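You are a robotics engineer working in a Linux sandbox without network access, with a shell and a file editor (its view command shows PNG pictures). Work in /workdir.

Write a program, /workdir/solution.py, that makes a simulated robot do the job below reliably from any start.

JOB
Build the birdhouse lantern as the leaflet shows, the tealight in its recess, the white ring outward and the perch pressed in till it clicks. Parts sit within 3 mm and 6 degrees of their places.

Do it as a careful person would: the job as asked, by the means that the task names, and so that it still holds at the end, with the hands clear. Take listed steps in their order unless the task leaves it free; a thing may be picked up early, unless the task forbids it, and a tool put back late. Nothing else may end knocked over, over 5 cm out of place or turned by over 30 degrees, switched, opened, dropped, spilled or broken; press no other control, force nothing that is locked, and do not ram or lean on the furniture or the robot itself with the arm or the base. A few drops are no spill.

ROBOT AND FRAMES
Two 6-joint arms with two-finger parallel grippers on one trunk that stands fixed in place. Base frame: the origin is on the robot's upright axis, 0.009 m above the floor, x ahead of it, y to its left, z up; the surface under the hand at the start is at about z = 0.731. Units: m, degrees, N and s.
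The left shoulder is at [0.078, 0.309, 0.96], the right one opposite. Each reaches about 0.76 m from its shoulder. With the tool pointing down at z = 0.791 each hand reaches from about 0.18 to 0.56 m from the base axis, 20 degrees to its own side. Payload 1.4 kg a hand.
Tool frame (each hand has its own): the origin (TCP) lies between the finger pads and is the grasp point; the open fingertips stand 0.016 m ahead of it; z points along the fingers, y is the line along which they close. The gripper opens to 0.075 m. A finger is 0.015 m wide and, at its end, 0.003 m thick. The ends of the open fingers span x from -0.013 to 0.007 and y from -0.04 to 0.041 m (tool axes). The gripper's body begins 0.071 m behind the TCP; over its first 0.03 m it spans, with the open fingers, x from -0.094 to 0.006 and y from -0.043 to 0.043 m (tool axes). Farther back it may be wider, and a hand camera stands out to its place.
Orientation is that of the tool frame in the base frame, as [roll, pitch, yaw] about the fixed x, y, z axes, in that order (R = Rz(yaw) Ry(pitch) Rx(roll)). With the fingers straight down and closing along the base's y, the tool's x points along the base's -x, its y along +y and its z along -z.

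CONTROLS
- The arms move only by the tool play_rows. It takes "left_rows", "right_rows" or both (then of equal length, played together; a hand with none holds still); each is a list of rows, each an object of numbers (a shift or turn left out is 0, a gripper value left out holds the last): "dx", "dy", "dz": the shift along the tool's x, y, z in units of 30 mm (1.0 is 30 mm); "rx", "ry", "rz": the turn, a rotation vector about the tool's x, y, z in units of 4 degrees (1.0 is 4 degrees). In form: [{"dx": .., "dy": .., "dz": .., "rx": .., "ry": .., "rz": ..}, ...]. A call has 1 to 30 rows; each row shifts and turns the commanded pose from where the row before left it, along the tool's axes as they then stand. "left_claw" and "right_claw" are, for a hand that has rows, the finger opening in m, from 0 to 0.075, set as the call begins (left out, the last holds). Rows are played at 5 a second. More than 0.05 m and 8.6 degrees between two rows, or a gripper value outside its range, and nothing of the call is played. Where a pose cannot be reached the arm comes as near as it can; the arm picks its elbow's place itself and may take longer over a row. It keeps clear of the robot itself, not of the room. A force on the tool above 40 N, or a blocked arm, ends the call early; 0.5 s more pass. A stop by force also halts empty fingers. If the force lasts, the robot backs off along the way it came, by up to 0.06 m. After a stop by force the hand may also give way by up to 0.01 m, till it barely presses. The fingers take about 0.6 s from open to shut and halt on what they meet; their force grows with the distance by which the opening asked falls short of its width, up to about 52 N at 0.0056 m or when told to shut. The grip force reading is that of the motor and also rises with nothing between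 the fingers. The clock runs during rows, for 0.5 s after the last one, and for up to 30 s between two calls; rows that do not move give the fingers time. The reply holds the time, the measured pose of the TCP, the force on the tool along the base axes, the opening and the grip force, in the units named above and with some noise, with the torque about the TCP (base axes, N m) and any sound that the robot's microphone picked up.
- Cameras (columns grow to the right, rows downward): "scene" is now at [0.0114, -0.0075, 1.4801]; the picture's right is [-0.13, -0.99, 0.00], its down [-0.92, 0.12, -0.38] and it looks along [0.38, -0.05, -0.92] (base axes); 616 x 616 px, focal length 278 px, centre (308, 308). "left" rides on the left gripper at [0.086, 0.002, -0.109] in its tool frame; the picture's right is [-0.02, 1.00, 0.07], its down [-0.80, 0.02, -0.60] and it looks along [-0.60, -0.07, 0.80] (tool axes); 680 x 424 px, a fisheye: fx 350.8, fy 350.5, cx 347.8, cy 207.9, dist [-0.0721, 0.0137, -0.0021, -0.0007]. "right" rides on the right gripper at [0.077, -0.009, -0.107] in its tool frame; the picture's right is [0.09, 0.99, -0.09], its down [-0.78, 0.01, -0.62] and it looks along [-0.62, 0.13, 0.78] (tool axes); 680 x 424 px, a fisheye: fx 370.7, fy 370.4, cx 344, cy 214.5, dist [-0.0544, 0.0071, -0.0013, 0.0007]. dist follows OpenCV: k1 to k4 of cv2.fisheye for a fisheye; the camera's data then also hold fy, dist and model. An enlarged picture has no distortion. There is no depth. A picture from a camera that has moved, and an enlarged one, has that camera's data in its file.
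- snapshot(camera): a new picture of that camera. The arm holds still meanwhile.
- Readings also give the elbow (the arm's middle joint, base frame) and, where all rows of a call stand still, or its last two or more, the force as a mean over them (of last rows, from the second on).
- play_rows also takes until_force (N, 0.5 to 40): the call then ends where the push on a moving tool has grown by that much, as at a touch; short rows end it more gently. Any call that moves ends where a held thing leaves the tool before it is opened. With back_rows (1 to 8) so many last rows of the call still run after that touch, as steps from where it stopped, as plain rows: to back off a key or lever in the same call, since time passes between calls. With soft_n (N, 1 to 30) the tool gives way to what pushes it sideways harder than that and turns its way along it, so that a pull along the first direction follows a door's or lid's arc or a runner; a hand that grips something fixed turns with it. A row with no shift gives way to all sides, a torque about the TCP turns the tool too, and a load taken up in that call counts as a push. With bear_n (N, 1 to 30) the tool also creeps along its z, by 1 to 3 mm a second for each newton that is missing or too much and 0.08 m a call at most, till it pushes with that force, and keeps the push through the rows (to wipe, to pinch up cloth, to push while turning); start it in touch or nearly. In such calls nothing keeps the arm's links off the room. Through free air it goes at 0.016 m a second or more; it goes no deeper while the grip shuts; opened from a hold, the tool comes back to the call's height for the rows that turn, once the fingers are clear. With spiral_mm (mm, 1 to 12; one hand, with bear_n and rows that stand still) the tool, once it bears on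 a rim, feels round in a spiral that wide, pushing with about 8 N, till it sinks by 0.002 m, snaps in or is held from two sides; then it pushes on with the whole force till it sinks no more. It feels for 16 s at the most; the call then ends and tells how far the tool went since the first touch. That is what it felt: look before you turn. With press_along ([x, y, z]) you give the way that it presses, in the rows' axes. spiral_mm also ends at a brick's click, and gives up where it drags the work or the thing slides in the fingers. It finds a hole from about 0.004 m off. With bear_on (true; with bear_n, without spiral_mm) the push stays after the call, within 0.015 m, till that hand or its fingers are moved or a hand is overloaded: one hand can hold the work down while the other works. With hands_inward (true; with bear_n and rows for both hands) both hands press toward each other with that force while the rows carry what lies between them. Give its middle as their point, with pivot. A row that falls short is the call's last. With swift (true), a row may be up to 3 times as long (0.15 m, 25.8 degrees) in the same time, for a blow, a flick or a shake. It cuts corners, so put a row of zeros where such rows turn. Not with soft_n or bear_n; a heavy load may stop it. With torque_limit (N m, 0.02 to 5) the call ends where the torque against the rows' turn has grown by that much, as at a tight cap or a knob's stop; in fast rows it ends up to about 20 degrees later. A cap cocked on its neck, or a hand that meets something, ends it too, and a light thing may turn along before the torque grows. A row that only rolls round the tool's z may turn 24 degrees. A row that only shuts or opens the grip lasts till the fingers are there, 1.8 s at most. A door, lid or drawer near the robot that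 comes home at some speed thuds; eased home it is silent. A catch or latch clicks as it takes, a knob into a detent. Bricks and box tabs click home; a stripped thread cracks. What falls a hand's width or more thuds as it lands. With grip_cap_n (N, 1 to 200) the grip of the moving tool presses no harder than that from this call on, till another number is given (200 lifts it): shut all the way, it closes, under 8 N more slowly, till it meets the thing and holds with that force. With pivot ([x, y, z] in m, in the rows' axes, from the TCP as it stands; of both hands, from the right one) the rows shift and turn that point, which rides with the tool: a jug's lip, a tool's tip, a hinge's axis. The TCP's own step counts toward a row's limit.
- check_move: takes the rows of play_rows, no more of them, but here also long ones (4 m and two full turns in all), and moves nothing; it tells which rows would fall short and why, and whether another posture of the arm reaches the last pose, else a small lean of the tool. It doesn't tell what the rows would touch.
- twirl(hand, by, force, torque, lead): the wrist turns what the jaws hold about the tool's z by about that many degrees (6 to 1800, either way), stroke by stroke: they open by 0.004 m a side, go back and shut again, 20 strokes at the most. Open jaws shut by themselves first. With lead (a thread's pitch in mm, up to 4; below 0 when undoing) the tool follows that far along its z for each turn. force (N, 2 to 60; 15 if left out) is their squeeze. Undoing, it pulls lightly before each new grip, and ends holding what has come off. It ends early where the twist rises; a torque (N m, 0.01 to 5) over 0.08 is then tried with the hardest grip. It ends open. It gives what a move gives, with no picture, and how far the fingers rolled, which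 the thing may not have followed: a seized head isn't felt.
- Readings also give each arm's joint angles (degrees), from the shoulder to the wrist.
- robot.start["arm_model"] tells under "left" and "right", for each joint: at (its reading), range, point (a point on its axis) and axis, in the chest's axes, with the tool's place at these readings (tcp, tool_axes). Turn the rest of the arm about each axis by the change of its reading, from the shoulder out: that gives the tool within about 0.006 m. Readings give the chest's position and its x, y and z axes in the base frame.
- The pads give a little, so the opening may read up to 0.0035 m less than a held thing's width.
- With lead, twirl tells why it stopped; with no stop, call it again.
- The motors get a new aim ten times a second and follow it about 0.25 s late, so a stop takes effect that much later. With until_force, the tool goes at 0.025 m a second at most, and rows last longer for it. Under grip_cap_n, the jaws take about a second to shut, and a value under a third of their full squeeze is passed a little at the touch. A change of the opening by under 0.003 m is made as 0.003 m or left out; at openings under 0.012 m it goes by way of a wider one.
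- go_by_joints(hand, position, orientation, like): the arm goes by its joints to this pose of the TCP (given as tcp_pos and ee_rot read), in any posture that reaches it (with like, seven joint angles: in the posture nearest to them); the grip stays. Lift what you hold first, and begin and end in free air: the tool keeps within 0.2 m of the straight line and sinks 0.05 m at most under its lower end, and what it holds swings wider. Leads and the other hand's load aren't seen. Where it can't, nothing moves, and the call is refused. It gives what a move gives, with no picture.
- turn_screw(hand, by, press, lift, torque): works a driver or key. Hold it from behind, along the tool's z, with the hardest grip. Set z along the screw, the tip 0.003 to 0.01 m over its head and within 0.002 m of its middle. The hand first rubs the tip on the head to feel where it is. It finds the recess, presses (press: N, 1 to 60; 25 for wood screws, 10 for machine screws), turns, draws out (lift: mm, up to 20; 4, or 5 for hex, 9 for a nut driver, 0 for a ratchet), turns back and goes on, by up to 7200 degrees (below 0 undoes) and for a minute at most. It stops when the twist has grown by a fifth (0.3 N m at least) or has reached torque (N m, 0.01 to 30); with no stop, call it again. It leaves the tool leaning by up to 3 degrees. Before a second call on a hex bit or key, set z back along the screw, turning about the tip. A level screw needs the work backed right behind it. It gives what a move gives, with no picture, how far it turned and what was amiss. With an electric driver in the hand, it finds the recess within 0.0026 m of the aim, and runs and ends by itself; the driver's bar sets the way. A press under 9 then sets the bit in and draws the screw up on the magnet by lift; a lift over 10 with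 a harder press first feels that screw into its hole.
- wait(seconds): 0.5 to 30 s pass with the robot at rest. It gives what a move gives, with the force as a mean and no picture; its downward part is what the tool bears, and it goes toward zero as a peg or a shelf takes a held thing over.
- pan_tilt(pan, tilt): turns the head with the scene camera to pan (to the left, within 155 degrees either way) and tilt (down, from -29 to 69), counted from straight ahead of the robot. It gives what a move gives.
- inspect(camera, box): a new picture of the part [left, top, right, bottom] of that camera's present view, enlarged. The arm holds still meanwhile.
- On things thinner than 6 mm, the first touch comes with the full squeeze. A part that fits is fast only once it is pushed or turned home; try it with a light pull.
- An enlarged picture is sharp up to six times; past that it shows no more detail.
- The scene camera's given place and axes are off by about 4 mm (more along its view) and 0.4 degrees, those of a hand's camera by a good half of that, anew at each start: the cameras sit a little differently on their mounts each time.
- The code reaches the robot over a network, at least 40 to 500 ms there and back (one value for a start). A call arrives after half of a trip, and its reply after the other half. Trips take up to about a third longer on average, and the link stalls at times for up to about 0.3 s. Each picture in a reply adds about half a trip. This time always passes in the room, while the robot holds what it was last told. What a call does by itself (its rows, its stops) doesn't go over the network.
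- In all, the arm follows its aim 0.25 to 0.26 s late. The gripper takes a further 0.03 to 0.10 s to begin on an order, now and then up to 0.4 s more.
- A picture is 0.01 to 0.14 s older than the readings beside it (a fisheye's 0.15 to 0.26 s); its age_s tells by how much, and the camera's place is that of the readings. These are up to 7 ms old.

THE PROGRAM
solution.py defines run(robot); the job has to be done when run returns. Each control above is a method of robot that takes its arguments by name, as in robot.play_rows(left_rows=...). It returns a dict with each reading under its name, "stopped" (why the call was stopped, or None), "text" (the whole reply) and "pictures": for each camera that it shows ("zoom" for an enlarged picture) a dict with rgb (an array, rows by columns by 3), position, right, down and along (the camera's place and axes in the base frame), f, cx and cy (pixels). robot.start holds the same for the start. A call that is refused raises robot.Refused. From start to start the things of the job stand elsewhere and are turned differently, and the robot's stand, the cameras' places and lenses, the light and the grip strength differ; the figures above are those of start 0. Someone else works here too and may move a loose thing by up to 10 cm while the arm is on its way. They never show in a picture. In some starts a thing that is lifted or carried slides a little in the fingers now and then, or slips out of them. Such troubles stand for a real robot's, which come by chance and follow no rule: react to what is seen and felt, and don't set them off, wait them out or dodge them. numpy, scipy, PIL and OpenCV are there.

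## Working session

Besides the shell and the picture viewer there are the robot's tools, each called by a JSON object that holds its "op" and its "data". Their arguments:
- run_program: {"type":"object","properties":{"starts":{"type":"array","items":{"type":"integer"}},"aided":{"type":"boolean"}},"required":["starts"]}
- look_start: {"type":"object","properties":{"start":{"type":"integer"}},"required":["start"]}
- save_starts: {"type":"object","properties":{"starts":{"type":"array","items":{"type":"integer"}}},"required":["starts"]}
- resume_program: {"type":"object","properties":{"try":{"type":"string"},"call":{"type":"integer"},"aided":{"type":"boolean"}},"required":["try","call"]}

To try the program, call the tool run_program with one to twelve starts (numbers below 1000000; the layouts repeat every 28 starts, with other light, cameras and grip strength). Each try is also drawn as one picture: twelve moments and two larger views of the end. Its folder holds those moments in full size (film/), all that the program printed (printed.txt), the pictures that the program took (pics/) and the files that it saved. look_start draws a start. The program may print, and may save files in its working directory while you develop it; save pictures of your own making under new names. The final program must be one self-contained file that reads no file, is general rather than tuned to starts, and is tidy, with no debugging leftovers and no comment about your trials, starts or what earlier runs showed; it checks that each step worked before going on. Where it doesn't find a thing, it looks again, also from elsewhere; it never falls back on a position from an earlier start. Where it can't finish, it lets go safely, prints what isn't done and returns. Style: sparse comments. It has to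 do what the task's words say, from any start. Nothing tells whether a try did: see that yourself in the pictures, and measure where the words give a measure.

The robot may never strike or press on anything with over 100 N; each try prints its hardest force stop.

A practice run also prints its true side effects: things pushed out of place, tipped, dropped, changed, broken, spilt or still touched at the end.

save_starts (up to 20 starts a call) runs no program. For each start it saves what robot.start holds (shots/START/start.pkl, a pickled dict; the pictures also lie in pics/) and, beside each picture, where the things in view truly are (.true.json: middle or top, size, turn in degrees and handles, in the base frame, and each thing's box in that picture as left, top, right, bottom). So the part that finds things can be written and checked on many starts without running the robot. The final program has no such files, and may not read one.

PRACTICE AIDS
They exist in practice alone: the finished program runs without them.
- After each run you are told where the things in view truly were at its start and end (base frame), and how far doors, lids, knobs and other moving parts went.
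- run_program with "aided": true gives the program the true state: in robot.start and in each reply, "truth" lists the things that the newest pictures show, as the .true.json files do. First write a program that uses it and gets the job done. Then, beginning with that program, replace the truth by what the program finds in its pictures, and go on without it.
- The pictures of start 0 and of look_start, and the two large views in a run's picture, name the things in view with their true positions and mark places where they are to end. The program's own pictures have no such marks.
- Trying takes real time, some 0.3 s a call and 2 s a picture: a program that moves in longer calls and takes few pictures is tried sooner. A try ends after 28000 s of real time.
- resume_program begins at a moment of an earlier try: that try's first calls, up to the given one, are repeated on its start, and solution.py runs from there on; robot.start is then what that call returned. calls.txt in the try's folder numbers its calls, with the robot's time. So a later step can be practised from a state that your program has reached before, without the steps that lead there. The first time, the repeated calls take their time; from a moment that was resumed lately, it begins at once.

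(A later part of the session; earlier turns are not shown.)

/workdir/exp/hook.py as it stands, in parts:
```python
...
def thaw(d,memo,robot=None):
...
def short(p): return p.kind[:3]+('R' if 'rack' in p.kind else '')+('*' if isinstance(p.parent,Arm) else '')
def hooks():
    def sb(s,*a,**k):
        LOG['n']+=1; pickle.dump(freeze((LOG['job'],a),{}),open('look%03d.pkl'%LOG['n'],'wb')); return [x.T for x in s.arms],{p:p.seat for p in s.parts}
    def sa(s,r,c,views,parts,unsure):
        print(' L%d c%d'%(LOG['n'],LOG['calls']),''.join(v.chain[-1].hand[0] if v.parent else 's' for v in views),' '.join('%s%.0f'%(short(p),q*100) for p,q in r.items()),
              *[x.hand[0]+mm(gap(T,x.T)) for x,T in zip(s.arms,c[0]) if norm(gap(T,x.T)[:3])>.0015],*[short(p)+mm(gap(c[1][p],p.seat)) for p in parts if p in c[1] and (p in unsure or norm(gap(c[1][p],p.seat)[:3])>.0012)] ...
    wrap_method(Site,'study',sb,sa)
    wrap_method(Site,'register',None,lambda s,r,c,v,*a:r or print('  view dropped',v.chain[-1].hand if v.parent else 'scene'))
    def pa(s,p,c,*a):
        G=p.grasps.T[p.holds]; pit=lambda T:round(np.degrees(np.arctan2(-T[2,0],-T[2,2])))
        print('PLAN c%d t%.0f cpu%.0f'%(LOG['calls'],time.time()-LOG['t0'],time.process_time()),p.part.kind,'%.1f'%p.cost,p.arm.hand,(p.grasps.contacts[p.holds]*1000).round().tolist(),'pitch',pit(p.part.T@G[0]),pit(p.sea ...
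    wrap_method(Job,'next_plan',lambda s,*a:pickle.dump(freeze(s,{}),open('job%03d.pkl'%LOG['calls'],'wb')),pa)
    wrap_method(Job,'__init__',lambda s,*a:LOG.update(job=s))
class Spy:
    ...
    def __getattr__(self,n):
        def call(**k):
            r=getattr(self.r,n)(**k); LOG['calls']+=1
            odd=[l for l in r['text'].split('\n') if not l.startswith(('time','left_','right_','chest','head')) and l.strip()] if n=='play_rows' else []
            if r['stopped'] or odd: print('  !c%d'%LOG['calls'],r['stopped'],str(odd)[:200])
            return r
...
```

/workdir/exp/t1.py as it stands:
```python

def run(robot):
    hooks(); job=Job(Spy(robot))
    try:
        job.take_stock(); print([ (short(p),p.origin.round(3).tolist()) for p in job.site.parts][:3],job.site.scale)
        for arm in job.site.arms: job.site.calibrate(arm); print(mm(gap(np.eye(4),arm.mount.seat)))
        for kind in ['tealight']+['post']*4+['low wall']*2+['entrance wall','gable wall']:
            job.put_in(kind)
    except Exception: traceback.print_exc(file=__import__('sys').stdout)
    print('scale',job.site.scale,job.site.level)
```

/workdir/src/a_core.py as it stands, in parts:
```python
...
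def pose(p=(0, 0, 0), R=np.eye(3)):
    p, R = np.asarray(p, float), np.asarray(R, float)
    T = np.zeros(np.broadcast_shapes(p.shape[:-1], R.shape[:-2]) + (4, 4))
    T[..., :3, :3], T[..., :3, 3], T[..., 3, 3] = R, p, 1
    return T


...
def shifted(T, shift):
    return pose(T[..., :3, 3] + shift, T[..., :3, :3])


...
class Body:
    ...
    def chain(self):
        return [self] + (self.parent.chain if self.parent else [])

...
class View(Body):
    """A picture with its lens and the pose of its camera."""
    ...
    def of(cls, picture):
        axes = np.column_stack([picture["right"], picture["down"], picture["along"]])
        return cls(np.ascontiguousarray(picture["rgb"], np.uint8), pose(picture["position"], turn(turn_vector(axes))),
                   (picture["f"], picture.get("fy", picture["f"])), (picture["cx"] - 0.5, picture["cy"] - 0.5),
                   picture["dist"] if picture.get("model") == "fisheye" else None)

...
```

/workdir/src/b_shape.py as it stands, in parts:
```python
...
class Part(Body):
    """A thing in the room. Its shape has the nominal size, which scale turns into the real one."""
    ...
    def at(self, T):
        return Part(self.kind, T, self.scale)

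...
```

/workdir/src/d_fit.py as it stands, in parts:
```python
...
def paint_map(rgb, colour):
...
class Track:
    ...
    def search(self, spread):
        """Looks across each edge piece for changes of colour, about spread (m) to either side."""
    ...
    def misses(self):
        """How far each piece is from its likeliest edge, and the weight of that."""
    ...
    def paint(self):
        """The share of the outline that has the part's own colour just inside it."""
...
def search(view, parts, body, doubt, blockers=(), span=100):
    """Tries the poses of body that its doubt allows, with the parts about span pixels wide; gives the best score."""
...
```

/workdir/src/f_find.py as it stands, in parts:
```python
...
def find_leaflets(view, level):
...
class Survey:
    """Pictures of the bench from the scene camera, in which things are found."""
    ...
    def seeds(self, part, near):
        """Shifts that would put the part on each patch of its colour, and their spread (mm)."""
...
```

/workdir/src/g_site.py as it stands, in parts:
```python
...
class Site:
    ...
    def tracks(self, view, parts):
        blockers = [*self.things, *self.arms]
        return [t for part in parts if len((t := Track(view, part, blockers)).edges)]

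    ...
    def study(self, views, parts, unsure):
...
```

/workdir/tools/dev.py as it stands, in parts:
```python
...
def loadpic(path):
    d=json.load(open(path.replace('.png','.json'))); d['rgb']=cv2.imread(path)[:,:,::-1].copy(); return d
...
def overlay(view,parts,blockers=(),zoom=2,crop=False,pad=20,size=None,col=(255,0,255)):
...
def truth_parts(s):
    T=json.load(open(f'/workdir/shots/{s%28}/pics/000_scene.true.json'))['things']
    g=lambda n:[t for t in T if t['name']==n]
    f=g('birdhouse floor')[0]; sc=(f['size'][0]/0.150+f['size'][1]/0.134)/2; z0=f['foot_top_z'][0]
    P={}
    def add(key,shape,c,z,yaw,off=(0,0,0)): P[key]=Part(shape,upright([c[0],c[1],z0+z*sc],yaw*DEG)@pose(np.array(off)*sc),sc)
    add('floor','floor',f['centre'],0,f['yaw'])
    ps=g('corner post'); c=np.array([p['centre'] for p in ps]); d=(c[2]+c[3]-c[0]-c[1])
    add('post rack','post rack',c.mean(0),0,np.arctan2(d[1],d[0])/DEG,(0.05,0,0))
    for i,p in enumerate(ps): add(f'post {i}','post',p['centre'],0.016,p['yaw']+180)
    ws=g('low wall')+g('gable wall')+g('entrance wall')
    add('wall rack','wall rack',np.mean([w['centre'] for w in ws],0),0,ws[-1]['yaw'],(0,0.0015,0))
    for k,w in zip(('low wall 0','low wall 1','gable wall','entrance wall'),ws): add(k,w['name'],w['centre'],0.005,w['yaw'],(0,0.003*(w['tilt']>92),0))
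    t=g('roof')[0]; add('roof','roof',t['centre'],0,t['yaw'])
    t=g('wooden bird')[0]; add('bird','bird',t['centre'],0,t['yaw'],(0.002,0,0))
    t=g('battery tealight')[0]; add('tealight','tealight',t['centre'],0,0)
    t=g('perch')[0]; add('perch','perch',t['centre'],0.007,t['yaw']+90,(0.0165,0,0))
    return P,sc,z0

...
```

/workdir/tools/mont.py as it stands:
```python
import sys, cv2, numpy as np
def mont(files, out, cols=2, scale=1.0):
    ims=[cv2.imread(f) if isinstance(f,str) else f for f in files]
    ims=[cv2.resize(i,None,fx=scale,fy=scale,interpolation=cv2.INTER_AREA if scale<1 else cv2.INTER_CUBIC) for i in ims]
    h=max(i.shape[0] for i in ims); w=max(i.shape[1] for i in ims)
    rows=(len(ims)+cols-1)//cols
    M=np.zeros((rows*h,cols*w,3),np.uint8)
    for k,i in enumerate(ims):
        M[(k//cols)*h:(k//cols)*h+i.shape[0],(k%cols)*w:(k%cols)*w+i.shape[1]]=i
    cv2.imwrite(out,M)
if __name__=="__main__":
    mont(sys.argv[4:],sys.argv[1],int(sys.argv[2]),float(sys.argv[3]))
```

```bash
cd /workdir && python3 - <<'E'
p='exp/hook.py'; s=open(p).read()
s=s.replace("('time','left_','right_','chest','head')","('time','left_','right_','chest','head','left joints','right joints')")
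s=s.replace("def hooks():\n","def hooks():\n    import builtins; f=open('log.txt','w'); globals()['print']=lambda *a,**k: builtins.print(*a,**{**k,'file':f,'flush':True})\n")
open(p,'w').write(s)
p='exp/t1.py'; s=open(p).read(); s=s.replace("traceback.print_exc(file=__import__('sys').stdout)","print(traceback.format_exc()[-400:])"); open(p,'w').write(s)
E
cat >> tools/dev.py <<'E'
exec(open('/workdir/exp/hook.py').read())
def rundir(r): return sorted(glob.glob('/workdir/runs/'+(r if 'start' in r else '*_start'+r)))[-1]
def load_look(r,n): return thaw(pickle.load(open(rundir(r)+'/look%03d.pkl'%int(n),'rb')),{})
E
cat > tools/look.py <<'E'
"look.py run(start no. or folder) n... [raw] [big] [full] : replays looks with the present code"
exec(open('/workdir/tools/dev.py').read())
ims=[]; A=sys.argv[2:]; size=800 if 'big' in A else 520
for n in [a for a in A if a.isdigit()]:
    job,(views,parts,unsure)=load_look(sys.argv[1],n); s=job.site
    r=s.study(views,parts,unsure) if 'raw' not in A else {}
    print(n,' '.join('%s%.0f'%(short(p),q*100) for p,q in r.items()))
    for v in views:
        ts=s.tracks(v,parts)
        for t in ts: t.search(0.0003); t.misses()
        print('   ',v.chain[-1].hand[0] if v.parent else 's',' '.join('%s %.0f/%.0f/%.0f'%(short(t.part),t.support*100,t.paint()*100,t.extent*1000) for t in ts))
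        ims.append(overlay(v,[] if 'bare' in A else parts,[*s.things,*s.arms],size=size,crop=False if 'full' in A else (unsure if 'near' in A else parts),pad=40))
mont(ims,'/workdir/tmp/a.png',min(len(ims),2 if size>600 else 3))
E
python3 tools/look.py 19 1 full
```

```text
1 tea38
    s tea 66/32/139
    l tea 21/9/214
```

View /workdir/tmp/a.png

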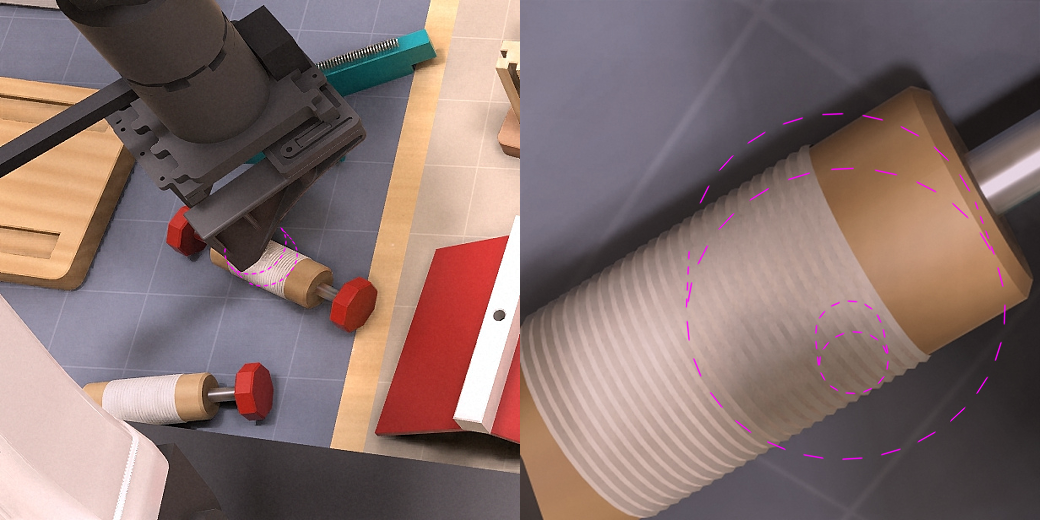

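```bash
cd /workdir && cat >> tools/dev.py <<'E'
def load_survey(f,level=None):
    f=rundir(f.replace('runs/','')); s=int(f.split('start')[1]); P,sc,z0=truth_parts(s)
    if os.path.exists(f+'/data.pkl'):
        d=pickle.load(open(f+'/data.pkl','rb')); ps=[d['scene']]+d['tiles']
    else: ps=[loadpic(p) for p in sorted(glob.glob(f+'/pics/*.png'))[3:10]]
    w,*tiles=[View.of(p) for p in ps]; L=find_leaflets(w,level or z0)
    return Survey(w,tiles,level or z0,[Part('plate',np.eye(4))]+L),L,P,sc,s
E
cat > tmp/t.py <<'E'
exec(open('/workdir/tools/dev.py').read())
ims=[]
for f in ('019_start19','017_start15'):
    S,L,P,sc,s=load_survey(f); p=Part('tealight',pose(Z*S.level),sc); sh,_=S.seeds(p,None)
    im=overlay(S.map,L+[p.at(shifted(p.T,x)) for x in sh],zoom=0.7); ims+=[im,cv2.resize(np.uint8(paint_map(S.map.rgb,'white')*255)[...,None].repeat(3,2),None,fx=.7,fy=.7)]
mont(ims,'tmp/a.png',2)
E
python3 tmp/t.py
```

```text
(no output)
```

View /workdir/tmp/a.png

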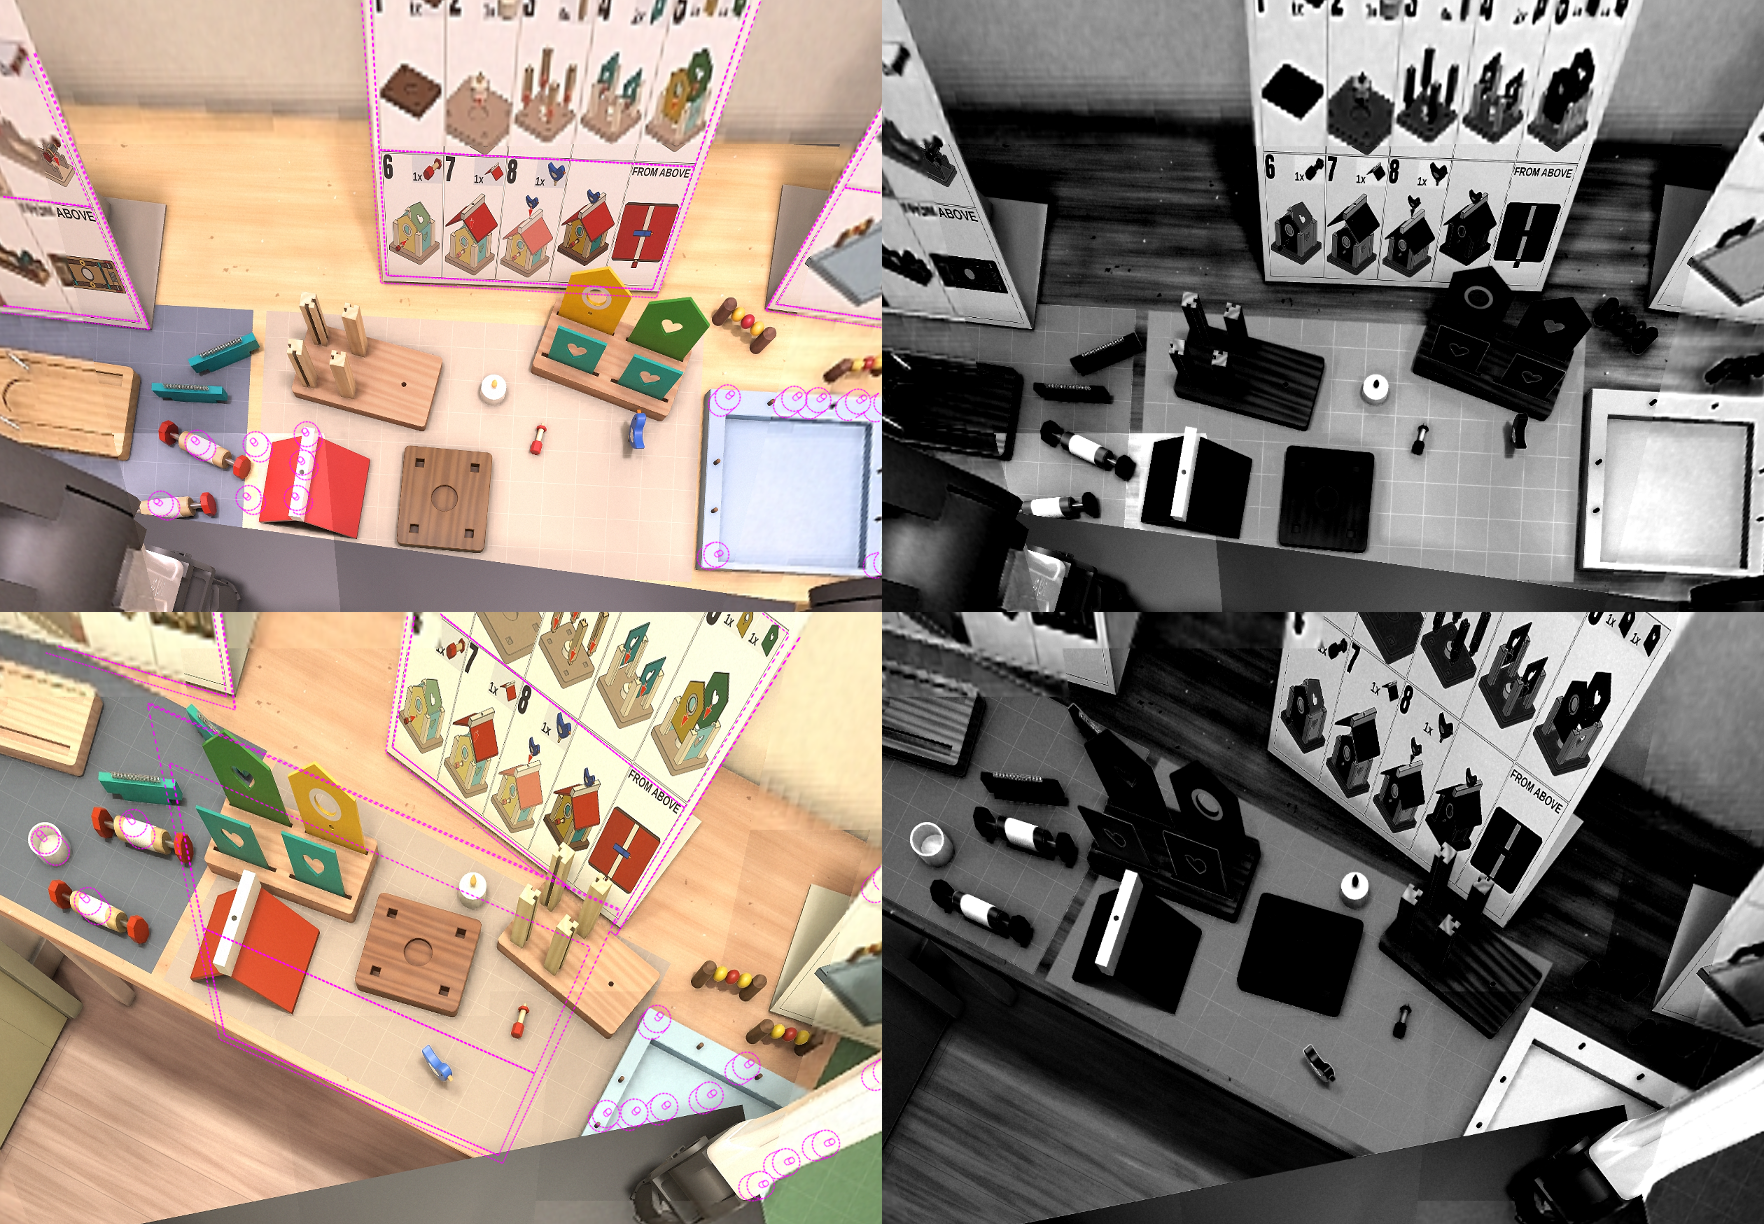

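```bash
cd /workdir && wc -l src/*.py exp/*.py tools/*
```

```text
   252 src/a_core.py
   135 src/b_shape.py
    70 src/c_kit.py
   204 src/d_fit.py
   179 src/e_robot.py
   179 src/f_find.py
   147 src/g_site.py
   298 src/h_plan.py
   173 src/i_job.py
    38 exp/base.py
    25 exp/calib.py
    53 exp/close.py
    18 exp/fine.py
    60 exp/hook.py
    28 exp/meet.py
    16 exp/push.py
    14 exp/survey.py
    12 exp/t.py
    10 exp/t1.py
     3 tools/build.sh
   105 tools/dev.py
    13 tools/look.py
    14 tools/maps.py
    12 tools/mont.py
  2058 total
```

```bash
cd /workdir && cat src/a_core.py src/b_shape.py src/c_kit.py
```

```text
"""Builds the birdhouse lantern: tealight, posts, walls, perch, roof and bird."""
import dataclasses
import functools
import itertools

import cv2
import numpy as np
from numpy.lib.stride_tricks import sliding_window_view
from scipy.linalg import block_diag
from scipy.spatial import KDTree
from scipy.spatial.transform import Rotation

HANDS = ("left", "right")
SIDE = {"left": 1.0, "right": -1.0}
X, Y, Z = np.eye(3)
DEG = np.pi / 180


class Trouble(Exception):
    """A step did not work."""


# ---------------------------------------------------------------- poses

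def unit(v):
    v = np.asarray(v, float)
    return v / np.maximum(norm(v), 1e-12)[..., None]


def turn(vector):
    return Rotation.from_rotvec(np.array(vector, float)).as_matrix()


def turn_vector(R):
    return Rotation.from_matrix(np.array(R)).as_rotvec()


def pose(p=(0, 0, 0), R=np.eye(3)):
    p, R = np.asarray(p, float), np.asarray(R, float)
    T = np.zeros(np.broadcast_shapes(p.shape[:-1], R.shape[:-2]) + (4, 4))
    T[..., :3, :3], T[..., :3, 3], T[..., 3, 3] = R, p, 1
    return T


def upright(p, yaw):
    return pose(p, turn(Z * yaw))


def inverse(T):
    R = np.swapaxes(T[..., :3, :3], -1, -2)
    return pose(-(R @ T[..., :3, 3:])[..., 0], R)


def apply(T, points):
    points = np.asarray(points, float)
    if points.ndim == 1:
        return T[..., :3, :3] @ points + T[..., :3, 3]
    return points @ np.swapaxes(T[..., :3, :3], -1, -2) + T[..., None, :3, 3]


def shifted(T, shift):
    return pose(T[..., :3, 3] + shift, T[..., :3, :3])


def nudged(T, step):
    """T shifted by step[:3] and turned about its own origin by step[3:], in base axes."""
    return pose(T[..., :3, 3] + step[..., :3], turn(step[..., 3:]) @ T[..., :3, :3])


def gap(A, B):
    """The step that takes A to B."""
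    R = B[..., :3, :3] @ np.swapaxes(A[..., :3, :3], -1, -2)
    return np.concatenate([B[..., :3, 3] - A[..., :3, 3], turn_vector(R)], -1)


def yaw_of(T):
    return np.arctan2(T[1, 0], T[0, 0])


def lean_of(T):
    return np.arccos(np.clip(T[..., 2, 2], -1, 1))


def wrap(angle, period=2 * np.pi):
    return (angle + period / 2) % period - period / 2


def norm(v):
    return np.sqrt(np.einsum("...i,...i", v, v))


def grid(*axes):
    return np.stack(np.meshgrid(*axes, indexing="ij"), -1).reshape(-1, len(axes))


class Body:
    """Something with a pose. It may ride on another body."""

    def __init__(self, seat, parent=None):
        self.seat, self.parent = seat, parent

    @property
    def T(self):
        return self.parent.T @ self.seat if self.parent else self.seat

    @property
    def origin(self):
        return self.T[:3, 3]

    @property
    def chain(self):
        return [self] + (self.parent.chain if self.parent else [])

    def put(self, T):
        self.seat = inverse(self.parent.T) @ T if self.parent else T

    def ride(self, parent):
        T, self.parent = self.T, parent
        self.put(T)

    def doubt(self, sigmas, frame=None):
        """The covariance of a step of this body, from spreads (mm, degrees) along a frame's axes."""
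        frame = self.T if frame is None else frame
        M = np.kron(np.eye(2), frame[:3, :3])
        M[:3, 3:] = np.cross(frame[:3, :3].T, self.origin - frame[:3, 3]).T
        M = M * np.maximum(sigmas, 0.003) * np.repeat([0.001, DEG], 3)
        return M @ M.T


# ---------------------------------------------------------------- arm kinematics

DOWN = np.diag([-1.0, 1.0, -1.0])
UPPER_ARM, FOREARM, FOREARM_BEND = 0.264, np.hypot(0.245, 0.06), np.arctan2(0.245, 0.06)
SHOULDER_OUT, WRIST_LINK = 0.02, 0.074
WRIST_TO_TCP = np.array([0.044, 0, 0.1663])
JOINT_LOW = np.array([-100, -88, -88, -178, -88, -118]) * DEG
JOINT_HIGH = np.array([100, 118, 85, -2, 88, 118]) * DEG


def arm_base(hand):
    return np.array([0.06, 0.3 * SIDE[hand], 0.96])


def joints_of(hand, T):
    """Joint angles for tool poses T, and how far the elbow is from stretching out (m)."""
    R = T[..., :3, :3]
    w = T[..., :3, 3] - R @ WRIST_TO_TCP - arm_base(hand)
    swing = np.arctan2(w[..., 1], w[..., 0])
    c, s = np.cos(swing)[..., None], np.sin(swing)[..., None]
    M = R @ DOWN
    out, across = c * M[..., 0, :] + s * M[..., 1, :], c * M[..., 1, :] - s * M[..., 0, :]
    pitch = np.arctan2(out[..., 2], M[..., 2, 2])
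    side = -np.arcsin(np.clip(across[..., 2], -1, 1))
    roll = np.arctan2(across[..., 0], across[..., 1])
    r = np.hypot(w[..., 0], w[..., 1]) + WRIST_LINK * np.sin(pitch) - SHOULDER_OUT
    h = w[..., 2] + WRIST_LINK * np.cos(pitch)
    d = np.hypot(r, h)
    bend = np.arccos(np.clip((d * d - UPPER_ARM ** 2 - FOREARM ** 2) / (2 * UPPER_ARM * FOREARM), -1, 1))
    lift = np.arctan2(r, h) - np.arctan2(FOREARM * np.sin(bend), UPPER_ARM + FOREARM * np.cos(bend))
    elbow = bend - FOREARM_BEND
    q = np.stack([swing, lift, elbow, wrap(pitch - lift - elbow), side, roll], -1)
    return q, UPPER_ARM + FOREARM - d


def arm_points(hand, q):
    """Shoulder, elbow and both wrist joints for joint angles q."""
    out = np.stack([np.cos(q[..., 0]), np.sin(q[..., 0]), 0 * q[..., 0]], -1)
    points = [arm_base(hand) + SHOULDER_OUT * out]
    angles = (q[..., 1], q[..., 1] + q[..., 2] + FOREARM_BEND, q[..., 1:4].sum(-1) + np.pi)
    for length, a in zip((UPPER_ARM, FOREARM, WRIST_LINK), angles):
        points.append(points[-1] + length * (np.sin(a)[..., None] * out + np.cos(a)[..., None] * Z))
    return np.stack(points, -2)


def tool_at(hand, q):
    angles = np.stack([q[..., 0], q[..., 1:4].sum(-1), q[..., 4]], -1)
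    R = Rotation.from_euler("ZYX", angles).as_matrix() @ turn(q[..., 5:] * Z) @ DOWN
    return pose(arm_points(hand, q)[..., 3, :] + R @ WRIST_TO_TCP, R)


def joint_axes(hand, T):
    """A point on each joint's axis and that axis, with the tool at T."""
    q = joints_of(hand, T)[0]
    shoulder, elbow, wrist, knuckle = arm_points(hand, q)
    across = turn(Z * q[0]) @ Y
    side = turn(Z * q[0]) @ turn(Y * q[1:4].sum()) @ X
    return (np.array([arm_base(hand), shoulder, elbow, wrist, knuckle, knuckle]),
            np.array([Z, across, across, across, side, -T[:3, 2]]))


def joint_room(hand, T):
    """How far the poses T are inside the arm's range, as an angle; below 0 where out of reach."""
    q, slack = joints_of(hand, T)
    room = np.minimum(q - JOINT_LOW, JOINT_HIGH - q).min(-1)
    return np.minimum(room, (slack - 0.002) * 8)


# ---------------------------------------------------------------- cameras

OPPONENT = np.array([[0.33, 0.34, 0.33], [0.9, -0.9, 0], [0.45, 0.45, -0.9]], np.float32).T


class View(Body):
    """A picture with its lens and the pose of its camera."""

    def __init__(self, rgb, seat, f, centre, dist=None, parent=None):
        super().__init__(seat, parent)
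        self.rgb, self.f, self.centre, self.dist = rgb, np.ones(2) * f, np.asarray(centre, float), dist
        self.size = np.array(rgb.shape[1::-1])
        self.colours = cv2.GaussianBlur(rgb.astype(np.float32), (0, 0), 0.6) @ OPPONENT

    @classmethod
    def of(cls, picture):
        axes = np.column_stack([picture["right"], picture["down"], picture["along"]])
        return cls(np.ascontiguousarray(picture["rgb"], np.uint8), pose(picture["position"], turn(turn_vector(axes))),
                   (picture["f"], picture.get("fy", picture["f"])), (picture["cx"] - 0.5, picture["cy"] - 0.5),
                   picture["dist"] if picture.get("model") == "fisheye" else None)

    def shrunk(self, factor):
        rgb = cv2.resize(self.rgb, None, fx=factor, fy=factor, interpolation=cv2.INTER_AREA)
        return View(rgb, np.eye(4), self.f * factor, (self.centre + 0.5) * factor - 0.5, self.dist, self)

    def project(self, points):
        local = apply(inverse(self.T), points)
        flat = local[..., :2] / np.maximum(local[..., 2:], 1e-4)
        if self.dist is not None:
            r = np.maximum(norm(flat), 1e-9)
            a = np.arctan(r)
            flat = flat * (a * np.polyval([*self.dist[::-1], 1], a * a) / r)[..., None]
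        return flat * self.f + self.centre

    def rays(self, uv):
        flat = (np.asarray(uv, float) - self.centre) / self.f
        if self.dist is not None:
            a = r = np.maximum(norm(flat), 1e-9)
            for _ in range(8):
                a = r / np.polyval([*self.dist[::-1], 1], a * a)
            flat = flat * (np.tan(np.minimum(a, 1.5)) / r)[..., None]
        return unit(np.concatenate([flat, np.ones_like(flat[..., :1])], -1)) @ self.T[:3, :3].T

    def on_level(self, uv, z):
        rays = self.rays(uv)
        return self.origin + rays * ((z - self.origin[2]) / rays[..., 2])[..., None]

    def sees(self, points, margin=0):
        uv = self.project(points)
        ahead = unit(points - self.origin) @ self.T[:3, 2] > 0.55
        return np.all((uv >= margin) & (uv <= self.size - 1 - margin), -1) & ahead

    def density(self, point):
        """Pixels to the metre at that point."""
        return self.f[0] / norm(point - self.origin)


# ---------------------------------------------------------------- solids

def oblong(a, b, radius=0.0, centre=(0, 0)):
    signs = np.array([(1, 1), (-1, 1), (-1, -1), (1, -1)])
    arc = np.linspace(0, np.pi / 2, 5 if radius else 1)
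    return np.array([sign * (np.array([a, b]) / 2 - radius) + centre
                     + radius * np.array([np.cos(t + k * np.pi / 2), np.sin(t + k * np.pi / 2)])
                     for k, sign in enumerate(signs) for t in arc])


def ring(diameter, centre=(0, 0), sides=24):
    t = np.arange(sides) * 2 * np.pi / sides
    return np.c_[np.cos(t), np.sin(t)] * diameter / 2 + centre


class Prism:
    """An outline (mm, anticlockwise) drawn out from low to high along the third of its axes."""

    def __init__(self, outline, low, high, colour=None, axes=np.eye(3)):
        self.outline, self.axes, self.colour = np.asarray(outline, float) / 1000, np.asarray(axes, float), colour
        self.low = np.r_[self.outline.min(0), low / 1000]
        self.high = np.r_[self.outline.max(0), high / 1000]
        self.cell = max((self.high - self.low)[:2].max() / 700, 5e-5)
        cells = (self.outline - self.low[:2]) / self.cell + 2
        mask = np.zeros(np.ceil(cells.max(0)[::-1] + 3).astype(int), np.uint8)
        cv2.fillPoly(mask, [np.round(cells * 16).astype(np.int32)], 1, shift=4)
        inner, outer = (cv2.distanceTransform(m, cv2.DIST_L2, 5) for m in (mask, 1 - mask))
        self.field = np.where(mask, 1 - inner, outer) * self.cell

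    def distance(self, points):
        p = points @ self.axes.T
        near = np.clip(p[..., :2], self.low[:2], self.high[:2])
        i = ((near - self.low[:2]) / self.cell + 2.5).astype(int)
        flat, beyond = self.field[i[..., 1], i[..., 0]], norm(p[..., :2] - near)
        flat = np.where(beyond > 0, np.hypot(np.maximum(flat, 0), beyond), flat)
        along = np.maximum(self.low[2] - p[..., 2], p[..., 2] - self.high[2])
        return np.minimum(np.maximum(flat, along), 0) + np.hypot(np.maximum(flat, 0), np.maximum(along, 0))

    def chords(self, start, step):
        """Where the lines start + t * step enter and leave the prism's box, for t in 0..1."""
        o, d = start @ self.axes.T, step @ self.axes.T
        d = np.where(abs(d) < 1e-9, 1e-9, d)
        a, b = (self.low - o) / d, (self.high - o) / d
        return np.maximum(np.minimum(a, b).max(-1), 0), np.minimum(np.maximum(a, b).min(-1), 1)

    def edges(self, hollow=False, piece=0.005):
        """Short pieces of the edges: middle, half length as a vector, and both faces' normals."""
        corners = np.c_[self.outline, np.zeros(len(self.outline))]
        sides = np.roll(corners, -1, 0) - corners
        normals = unit(np.cross(sides, Z)) * (-1 if hollow else 1)
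        lines = []
        for k, (p, side, n) in enumerate(zip(corners, sides, normals)):
            lines += [(p + Z * self.low[2], side, n, -Z), (p + Z * self.high[2], side, n, Z),
                      (p + Z * self.low[2], Z * (self.high[2] - self.low[2]), n, normals[k - 1])]
        pieces = []
        for p, side, a, b in lines:
            count = max(1, round(norm(side) / piece))
            pieces += [(p + side * (k + 0.5) / count, side / count / 2, a, b) for k in range(count)]
        return np.array(pieces) @ self.axes


class Shape:
    """Prisms joined together, less those that are cut out of them."""

    def __init__(self, solids, cuts=()):
        self.solids, self.cuts = solids, cuts
        groups = [p.edges() for p in solids] + [p.edges(hollow=True) for p in cuts]
        colours = np.repeat([str(p.colour) for p in (*solids, *cuts)], [len(g) for g in groups])
        edges = np.concatenate(groups)
        keep = abs(self.distance(edges[:, 0])) < 4e-4
        self.edges, self.colours = edges[keep], colours[keep]
        ends = np.concatenate([self.edges[:, 0] + sign * self.edges[:, 1] for sign in (1, -1)])
        self.low, self.high = ends.min(0), ends.max(0)
        self.corners = np.array(list(itertools.product(*zip(self.low, self.high))))
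        self.points = ends[np.unique(np.round(ends / 0.008), axis=0, return_index=True)[1]]

    def distance(self, points):
        d = np.min([p.distance(points) for p in self.solids], 0)
        return np.max([d] + [-p.distance(points) for p in self.cuts], 0)

    def hides(self, points, eye):
        hidden = np.zeros(len(points), bool)
        for prism in self.solids:
            enter, leave = prism.chords(points, eye - points)
            k = np.flatnonzero((leave > enter) & ~hidden)
            if len(k):
                t = enter[k, None] + (leave - enter)[k, None] * np.linspace(0.02, 0.98, 14)
                probes = points[k, None] + t[..., None] * (eye - points[k])[:, None]
                hidden[k] = self.distance(probes).min(1) < -2.5e-4
        return hidden


class Part(Body):
    """A thing in the room. Its shape has the nominal size, which scale turns into the real one."""

    def __init__(self, kind, seat, scale=1.0, parent=None):
        super().__init__(seat, parent)
        self.kind, self.shape, self.scale = kind, SHAPES[kind], scale

    def at(self, T):
        return Part(self.kind, T, self.scale)

    def rescale(self, factor, eye):
        """Changes size and distance together, so that the part looks the same from eye."""
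        centre = np.zeros(3) if self.parent else eye
        self.seat, self.scale = shifted(self.seat, (self.seat[:3, 3] - centre) * (factor - 1)), self.scale * factor

    def place(self, local):
        return apply(self.T, np.asarray(local) * self.scale)

    def local(self, points):
        T = self.T
        return (points - T[:3, 3]) @ (T[:3, :3] / self.scale)

    def distance(self, points, within=0.09):
        """Distances to the surface, as far as they are within that range."""
        local = self.local(points)
        near = np.all((local > self.shape.low - within) & (local < self.shape.high + within), -1)
        found = np.full(near.shape, within)
        if near.any():
            found[near] = np.minimum(self.shape.distance(local[near]) * self.scale, within)
        return found

    def hides(self, points, eye):
        return self.shape.hides(self.local(points), self.local(eye))

    @property
    def corners(self):
        return self.place(self.shape.corners)

    @property
    def middle(self):
        return self.corners.mean(0)


# ---------------------------------------------------------------- the kit, at nominal size (mm)

SIDEWAYS, LENGTHWAYS = np.array([X, Z, -Y]), np.array([Y, Z, X])
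SOCKETS = [(50, 42), (-50, 42), (-50, -42), (50, -42)]
RACK_SOCKETS = [(-80, -33), (-80, 33), (-20, -33), (-20, 33)]
RACK_SLOTS = [(-56, -32), (56, -32), (-56, 32), (56, 32)]
GABLE = [(-44, 0), (44, 0), (44, 93.2), (0, 124), (-44, 93.2)]
POST = [(-10, -10), (10, -10), (10, -2.6), (5, -2.6), (5, 2.6), (10, 2.6), (10, 10), (2.6, 10), (2.6, 5),
        (-2.6, 5), (-2.6, 10), (-10, 10)]
SLOPES = [(-75.6, 3.5), (-73.1, 0), (0, 51.2), (73.1, 0), (75.6, 3.5), (0, 56.4)]
BIRD = [(-27, 38), (-23, 28), (-16, 19.5), (-9, 15.5), (-1, 14), (7, 15.5), (14, 20.5), (18, 27), (20, 35), (19.5, 42),
        (16, 47), (11, 48.3), (6, 46), (3, 40), (-1, 35), (-8, 33), (-17, 34)]
FINGER_FACE = [(6.3, -58), (6.3, 12), (4.3, 14), (-1.7, 14), (-9.1, 11.5), (-27.7, -9), (-52.7, -31), (-94, -58)]
FINGER_BACK = [(3.6, -55), (23.9, -55), (6.3, -11), (2.8, 12), (0.2, 14), (0, 12)]
LEAFLET_FACE = np.array([X, [0, 0.5, 0.866], [0, -0.866, 0.5]])


def heart(height):
    t = np.linspace(2 * np.pi, 0, 28, endpoint=False)
    up = 13 * np.cos(t) - 5 * np.cos(2 * t) - 2 * np.cos(3 * t) - np.cos(4 * t)
    return np.c_[16 * np.sin(t) ** 3, up] * 0.975 + (0, height)


def board(outline, colour=None, half=2.0):
    return Prism(outline, -half, half, colour, SIDEWAYS)


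def rod(diameter, sides, low, high, colour):
    return Prism(ring(diameter, sides=sides), low, high, colour, LENGTHWAYS)


def finger(side):
    splay = turn(np.array([2.9, 0, -0.25]) * side * DEG)
    return Shape([Prism(FINGER_FACE, *sorted((-0.5 * side, -2.1 * side)), None, SIDEWAYS @ splay.T),
                  Prism(FINGER_BACK, *sorted((4.3 * side, 6.8 * side)), None, [side * Y, Z, side * X])])


SHAPES = {
    "floor": Shape([Prism(oblong(150, 134, 7), 0, 16, "brown")],
                   [Prism(oblong(13.3, 13.3, centre=c), 3.6, 16) for c in SOCKETS] + [Prism(ring(41), 10.5, 16)]),
    "post rack": Shape([Prism(oblong(210, 110, 6), 0, 16)],
                       [Prism(oblong(13.3, 13.3, centre=c), 3.6, 16) for c in RACK_SOCKETS]
                       + [Prism(ring(7.4, (60, 0), 12), 6, 16)]),
    "wall rack": Shape([Prism(oblong(220, 110, 6), 0, 19)], [Prism(oblong(93, 5.5, centre=c), 5, 19) for c in RACK_SLOTS]),
    "tealight": Shape([Prism(ring(38), 0, 18.6, "white"), Prism(ring(8, sides=12), 21, 29, "yellow")]),
    "post": Shape([Prism(POST, 0, 80), Prism(oblong(11.6, 11.6), -11, 0)]),
    "low wall": Shape([board(oblong(72, 80, centre=(0, 40)), "teal")], [board(heart(48))]),
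    "gable wall": Shape([board(GABLE, "green")], [board(heart(74))]),
    "entrance wall": Shape([board(GABLE, "yellow")], [board(ring(28, (0, 76))), board(ring(6, (0, 36), 12))]),
    "perch": Shape([rod(5, 12, 0, 7, None), rod(16, 6, -3.8, 0, "red"), rod(8, 12, -24, -3.8, None),
                    rod(16, 6, -40, -24, "red")]),
    "roof": Shape([board(SLOPES, "red", 62), Prism(oblong(16, 126), 52, 72, "white")], [Prism(ring(7, sides=12), 62, 72)]),
    "bird": Shape([board(BIRD, "blue", 6), board([(19, 37), (24, 40), (19, 43)]),
                   Prism(ring(6, sides=12), 0, 10), Prism(ring(10, sides=12), 10, 15)]),
    "leaflet": Shape([Prism(oblong(440, 322, centre=(0, 161)), -3, 0, "white", LEAFLET_FACE)],
                     [Prism(oblong(420, 139, centre=(0, up)), -0.5, 0, None, LEAFLET_FACE) for up in (80, 219)]),
    "plate": Shape([Prism(oblong(300, 820), 810, 893), Prism(oblong(80, 80, centre=(-30, 0)), 893, 1400)]),
    "finger": finger(1),
    "thumb": finger(-1),
    "palm": Shape([Prism(oblong(100, 90, centre=(-44, 0)), -88, -57), Prism(ring(60, (-44, 0), 12), -195, -88),
                   Prism(oblong(30, 36, centre=(-80, 0)), -112, -88), Prism(oblong(90, 18, centre=(30, 0)), -128, -112),
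                   Prism(oblong(36, 44, centre=(96, 0)), -144, -112)]),
}
SYMMETRY = {"floor": 180, "roof": 180, "gable wall": 180, "low wall": 180, "post rack": 180, "tealight": 15}


def spot(x, y, z, yaw, scale):
    return upright(np.array([x, y, z]) * scale / 1000, yaw * DEG)
```

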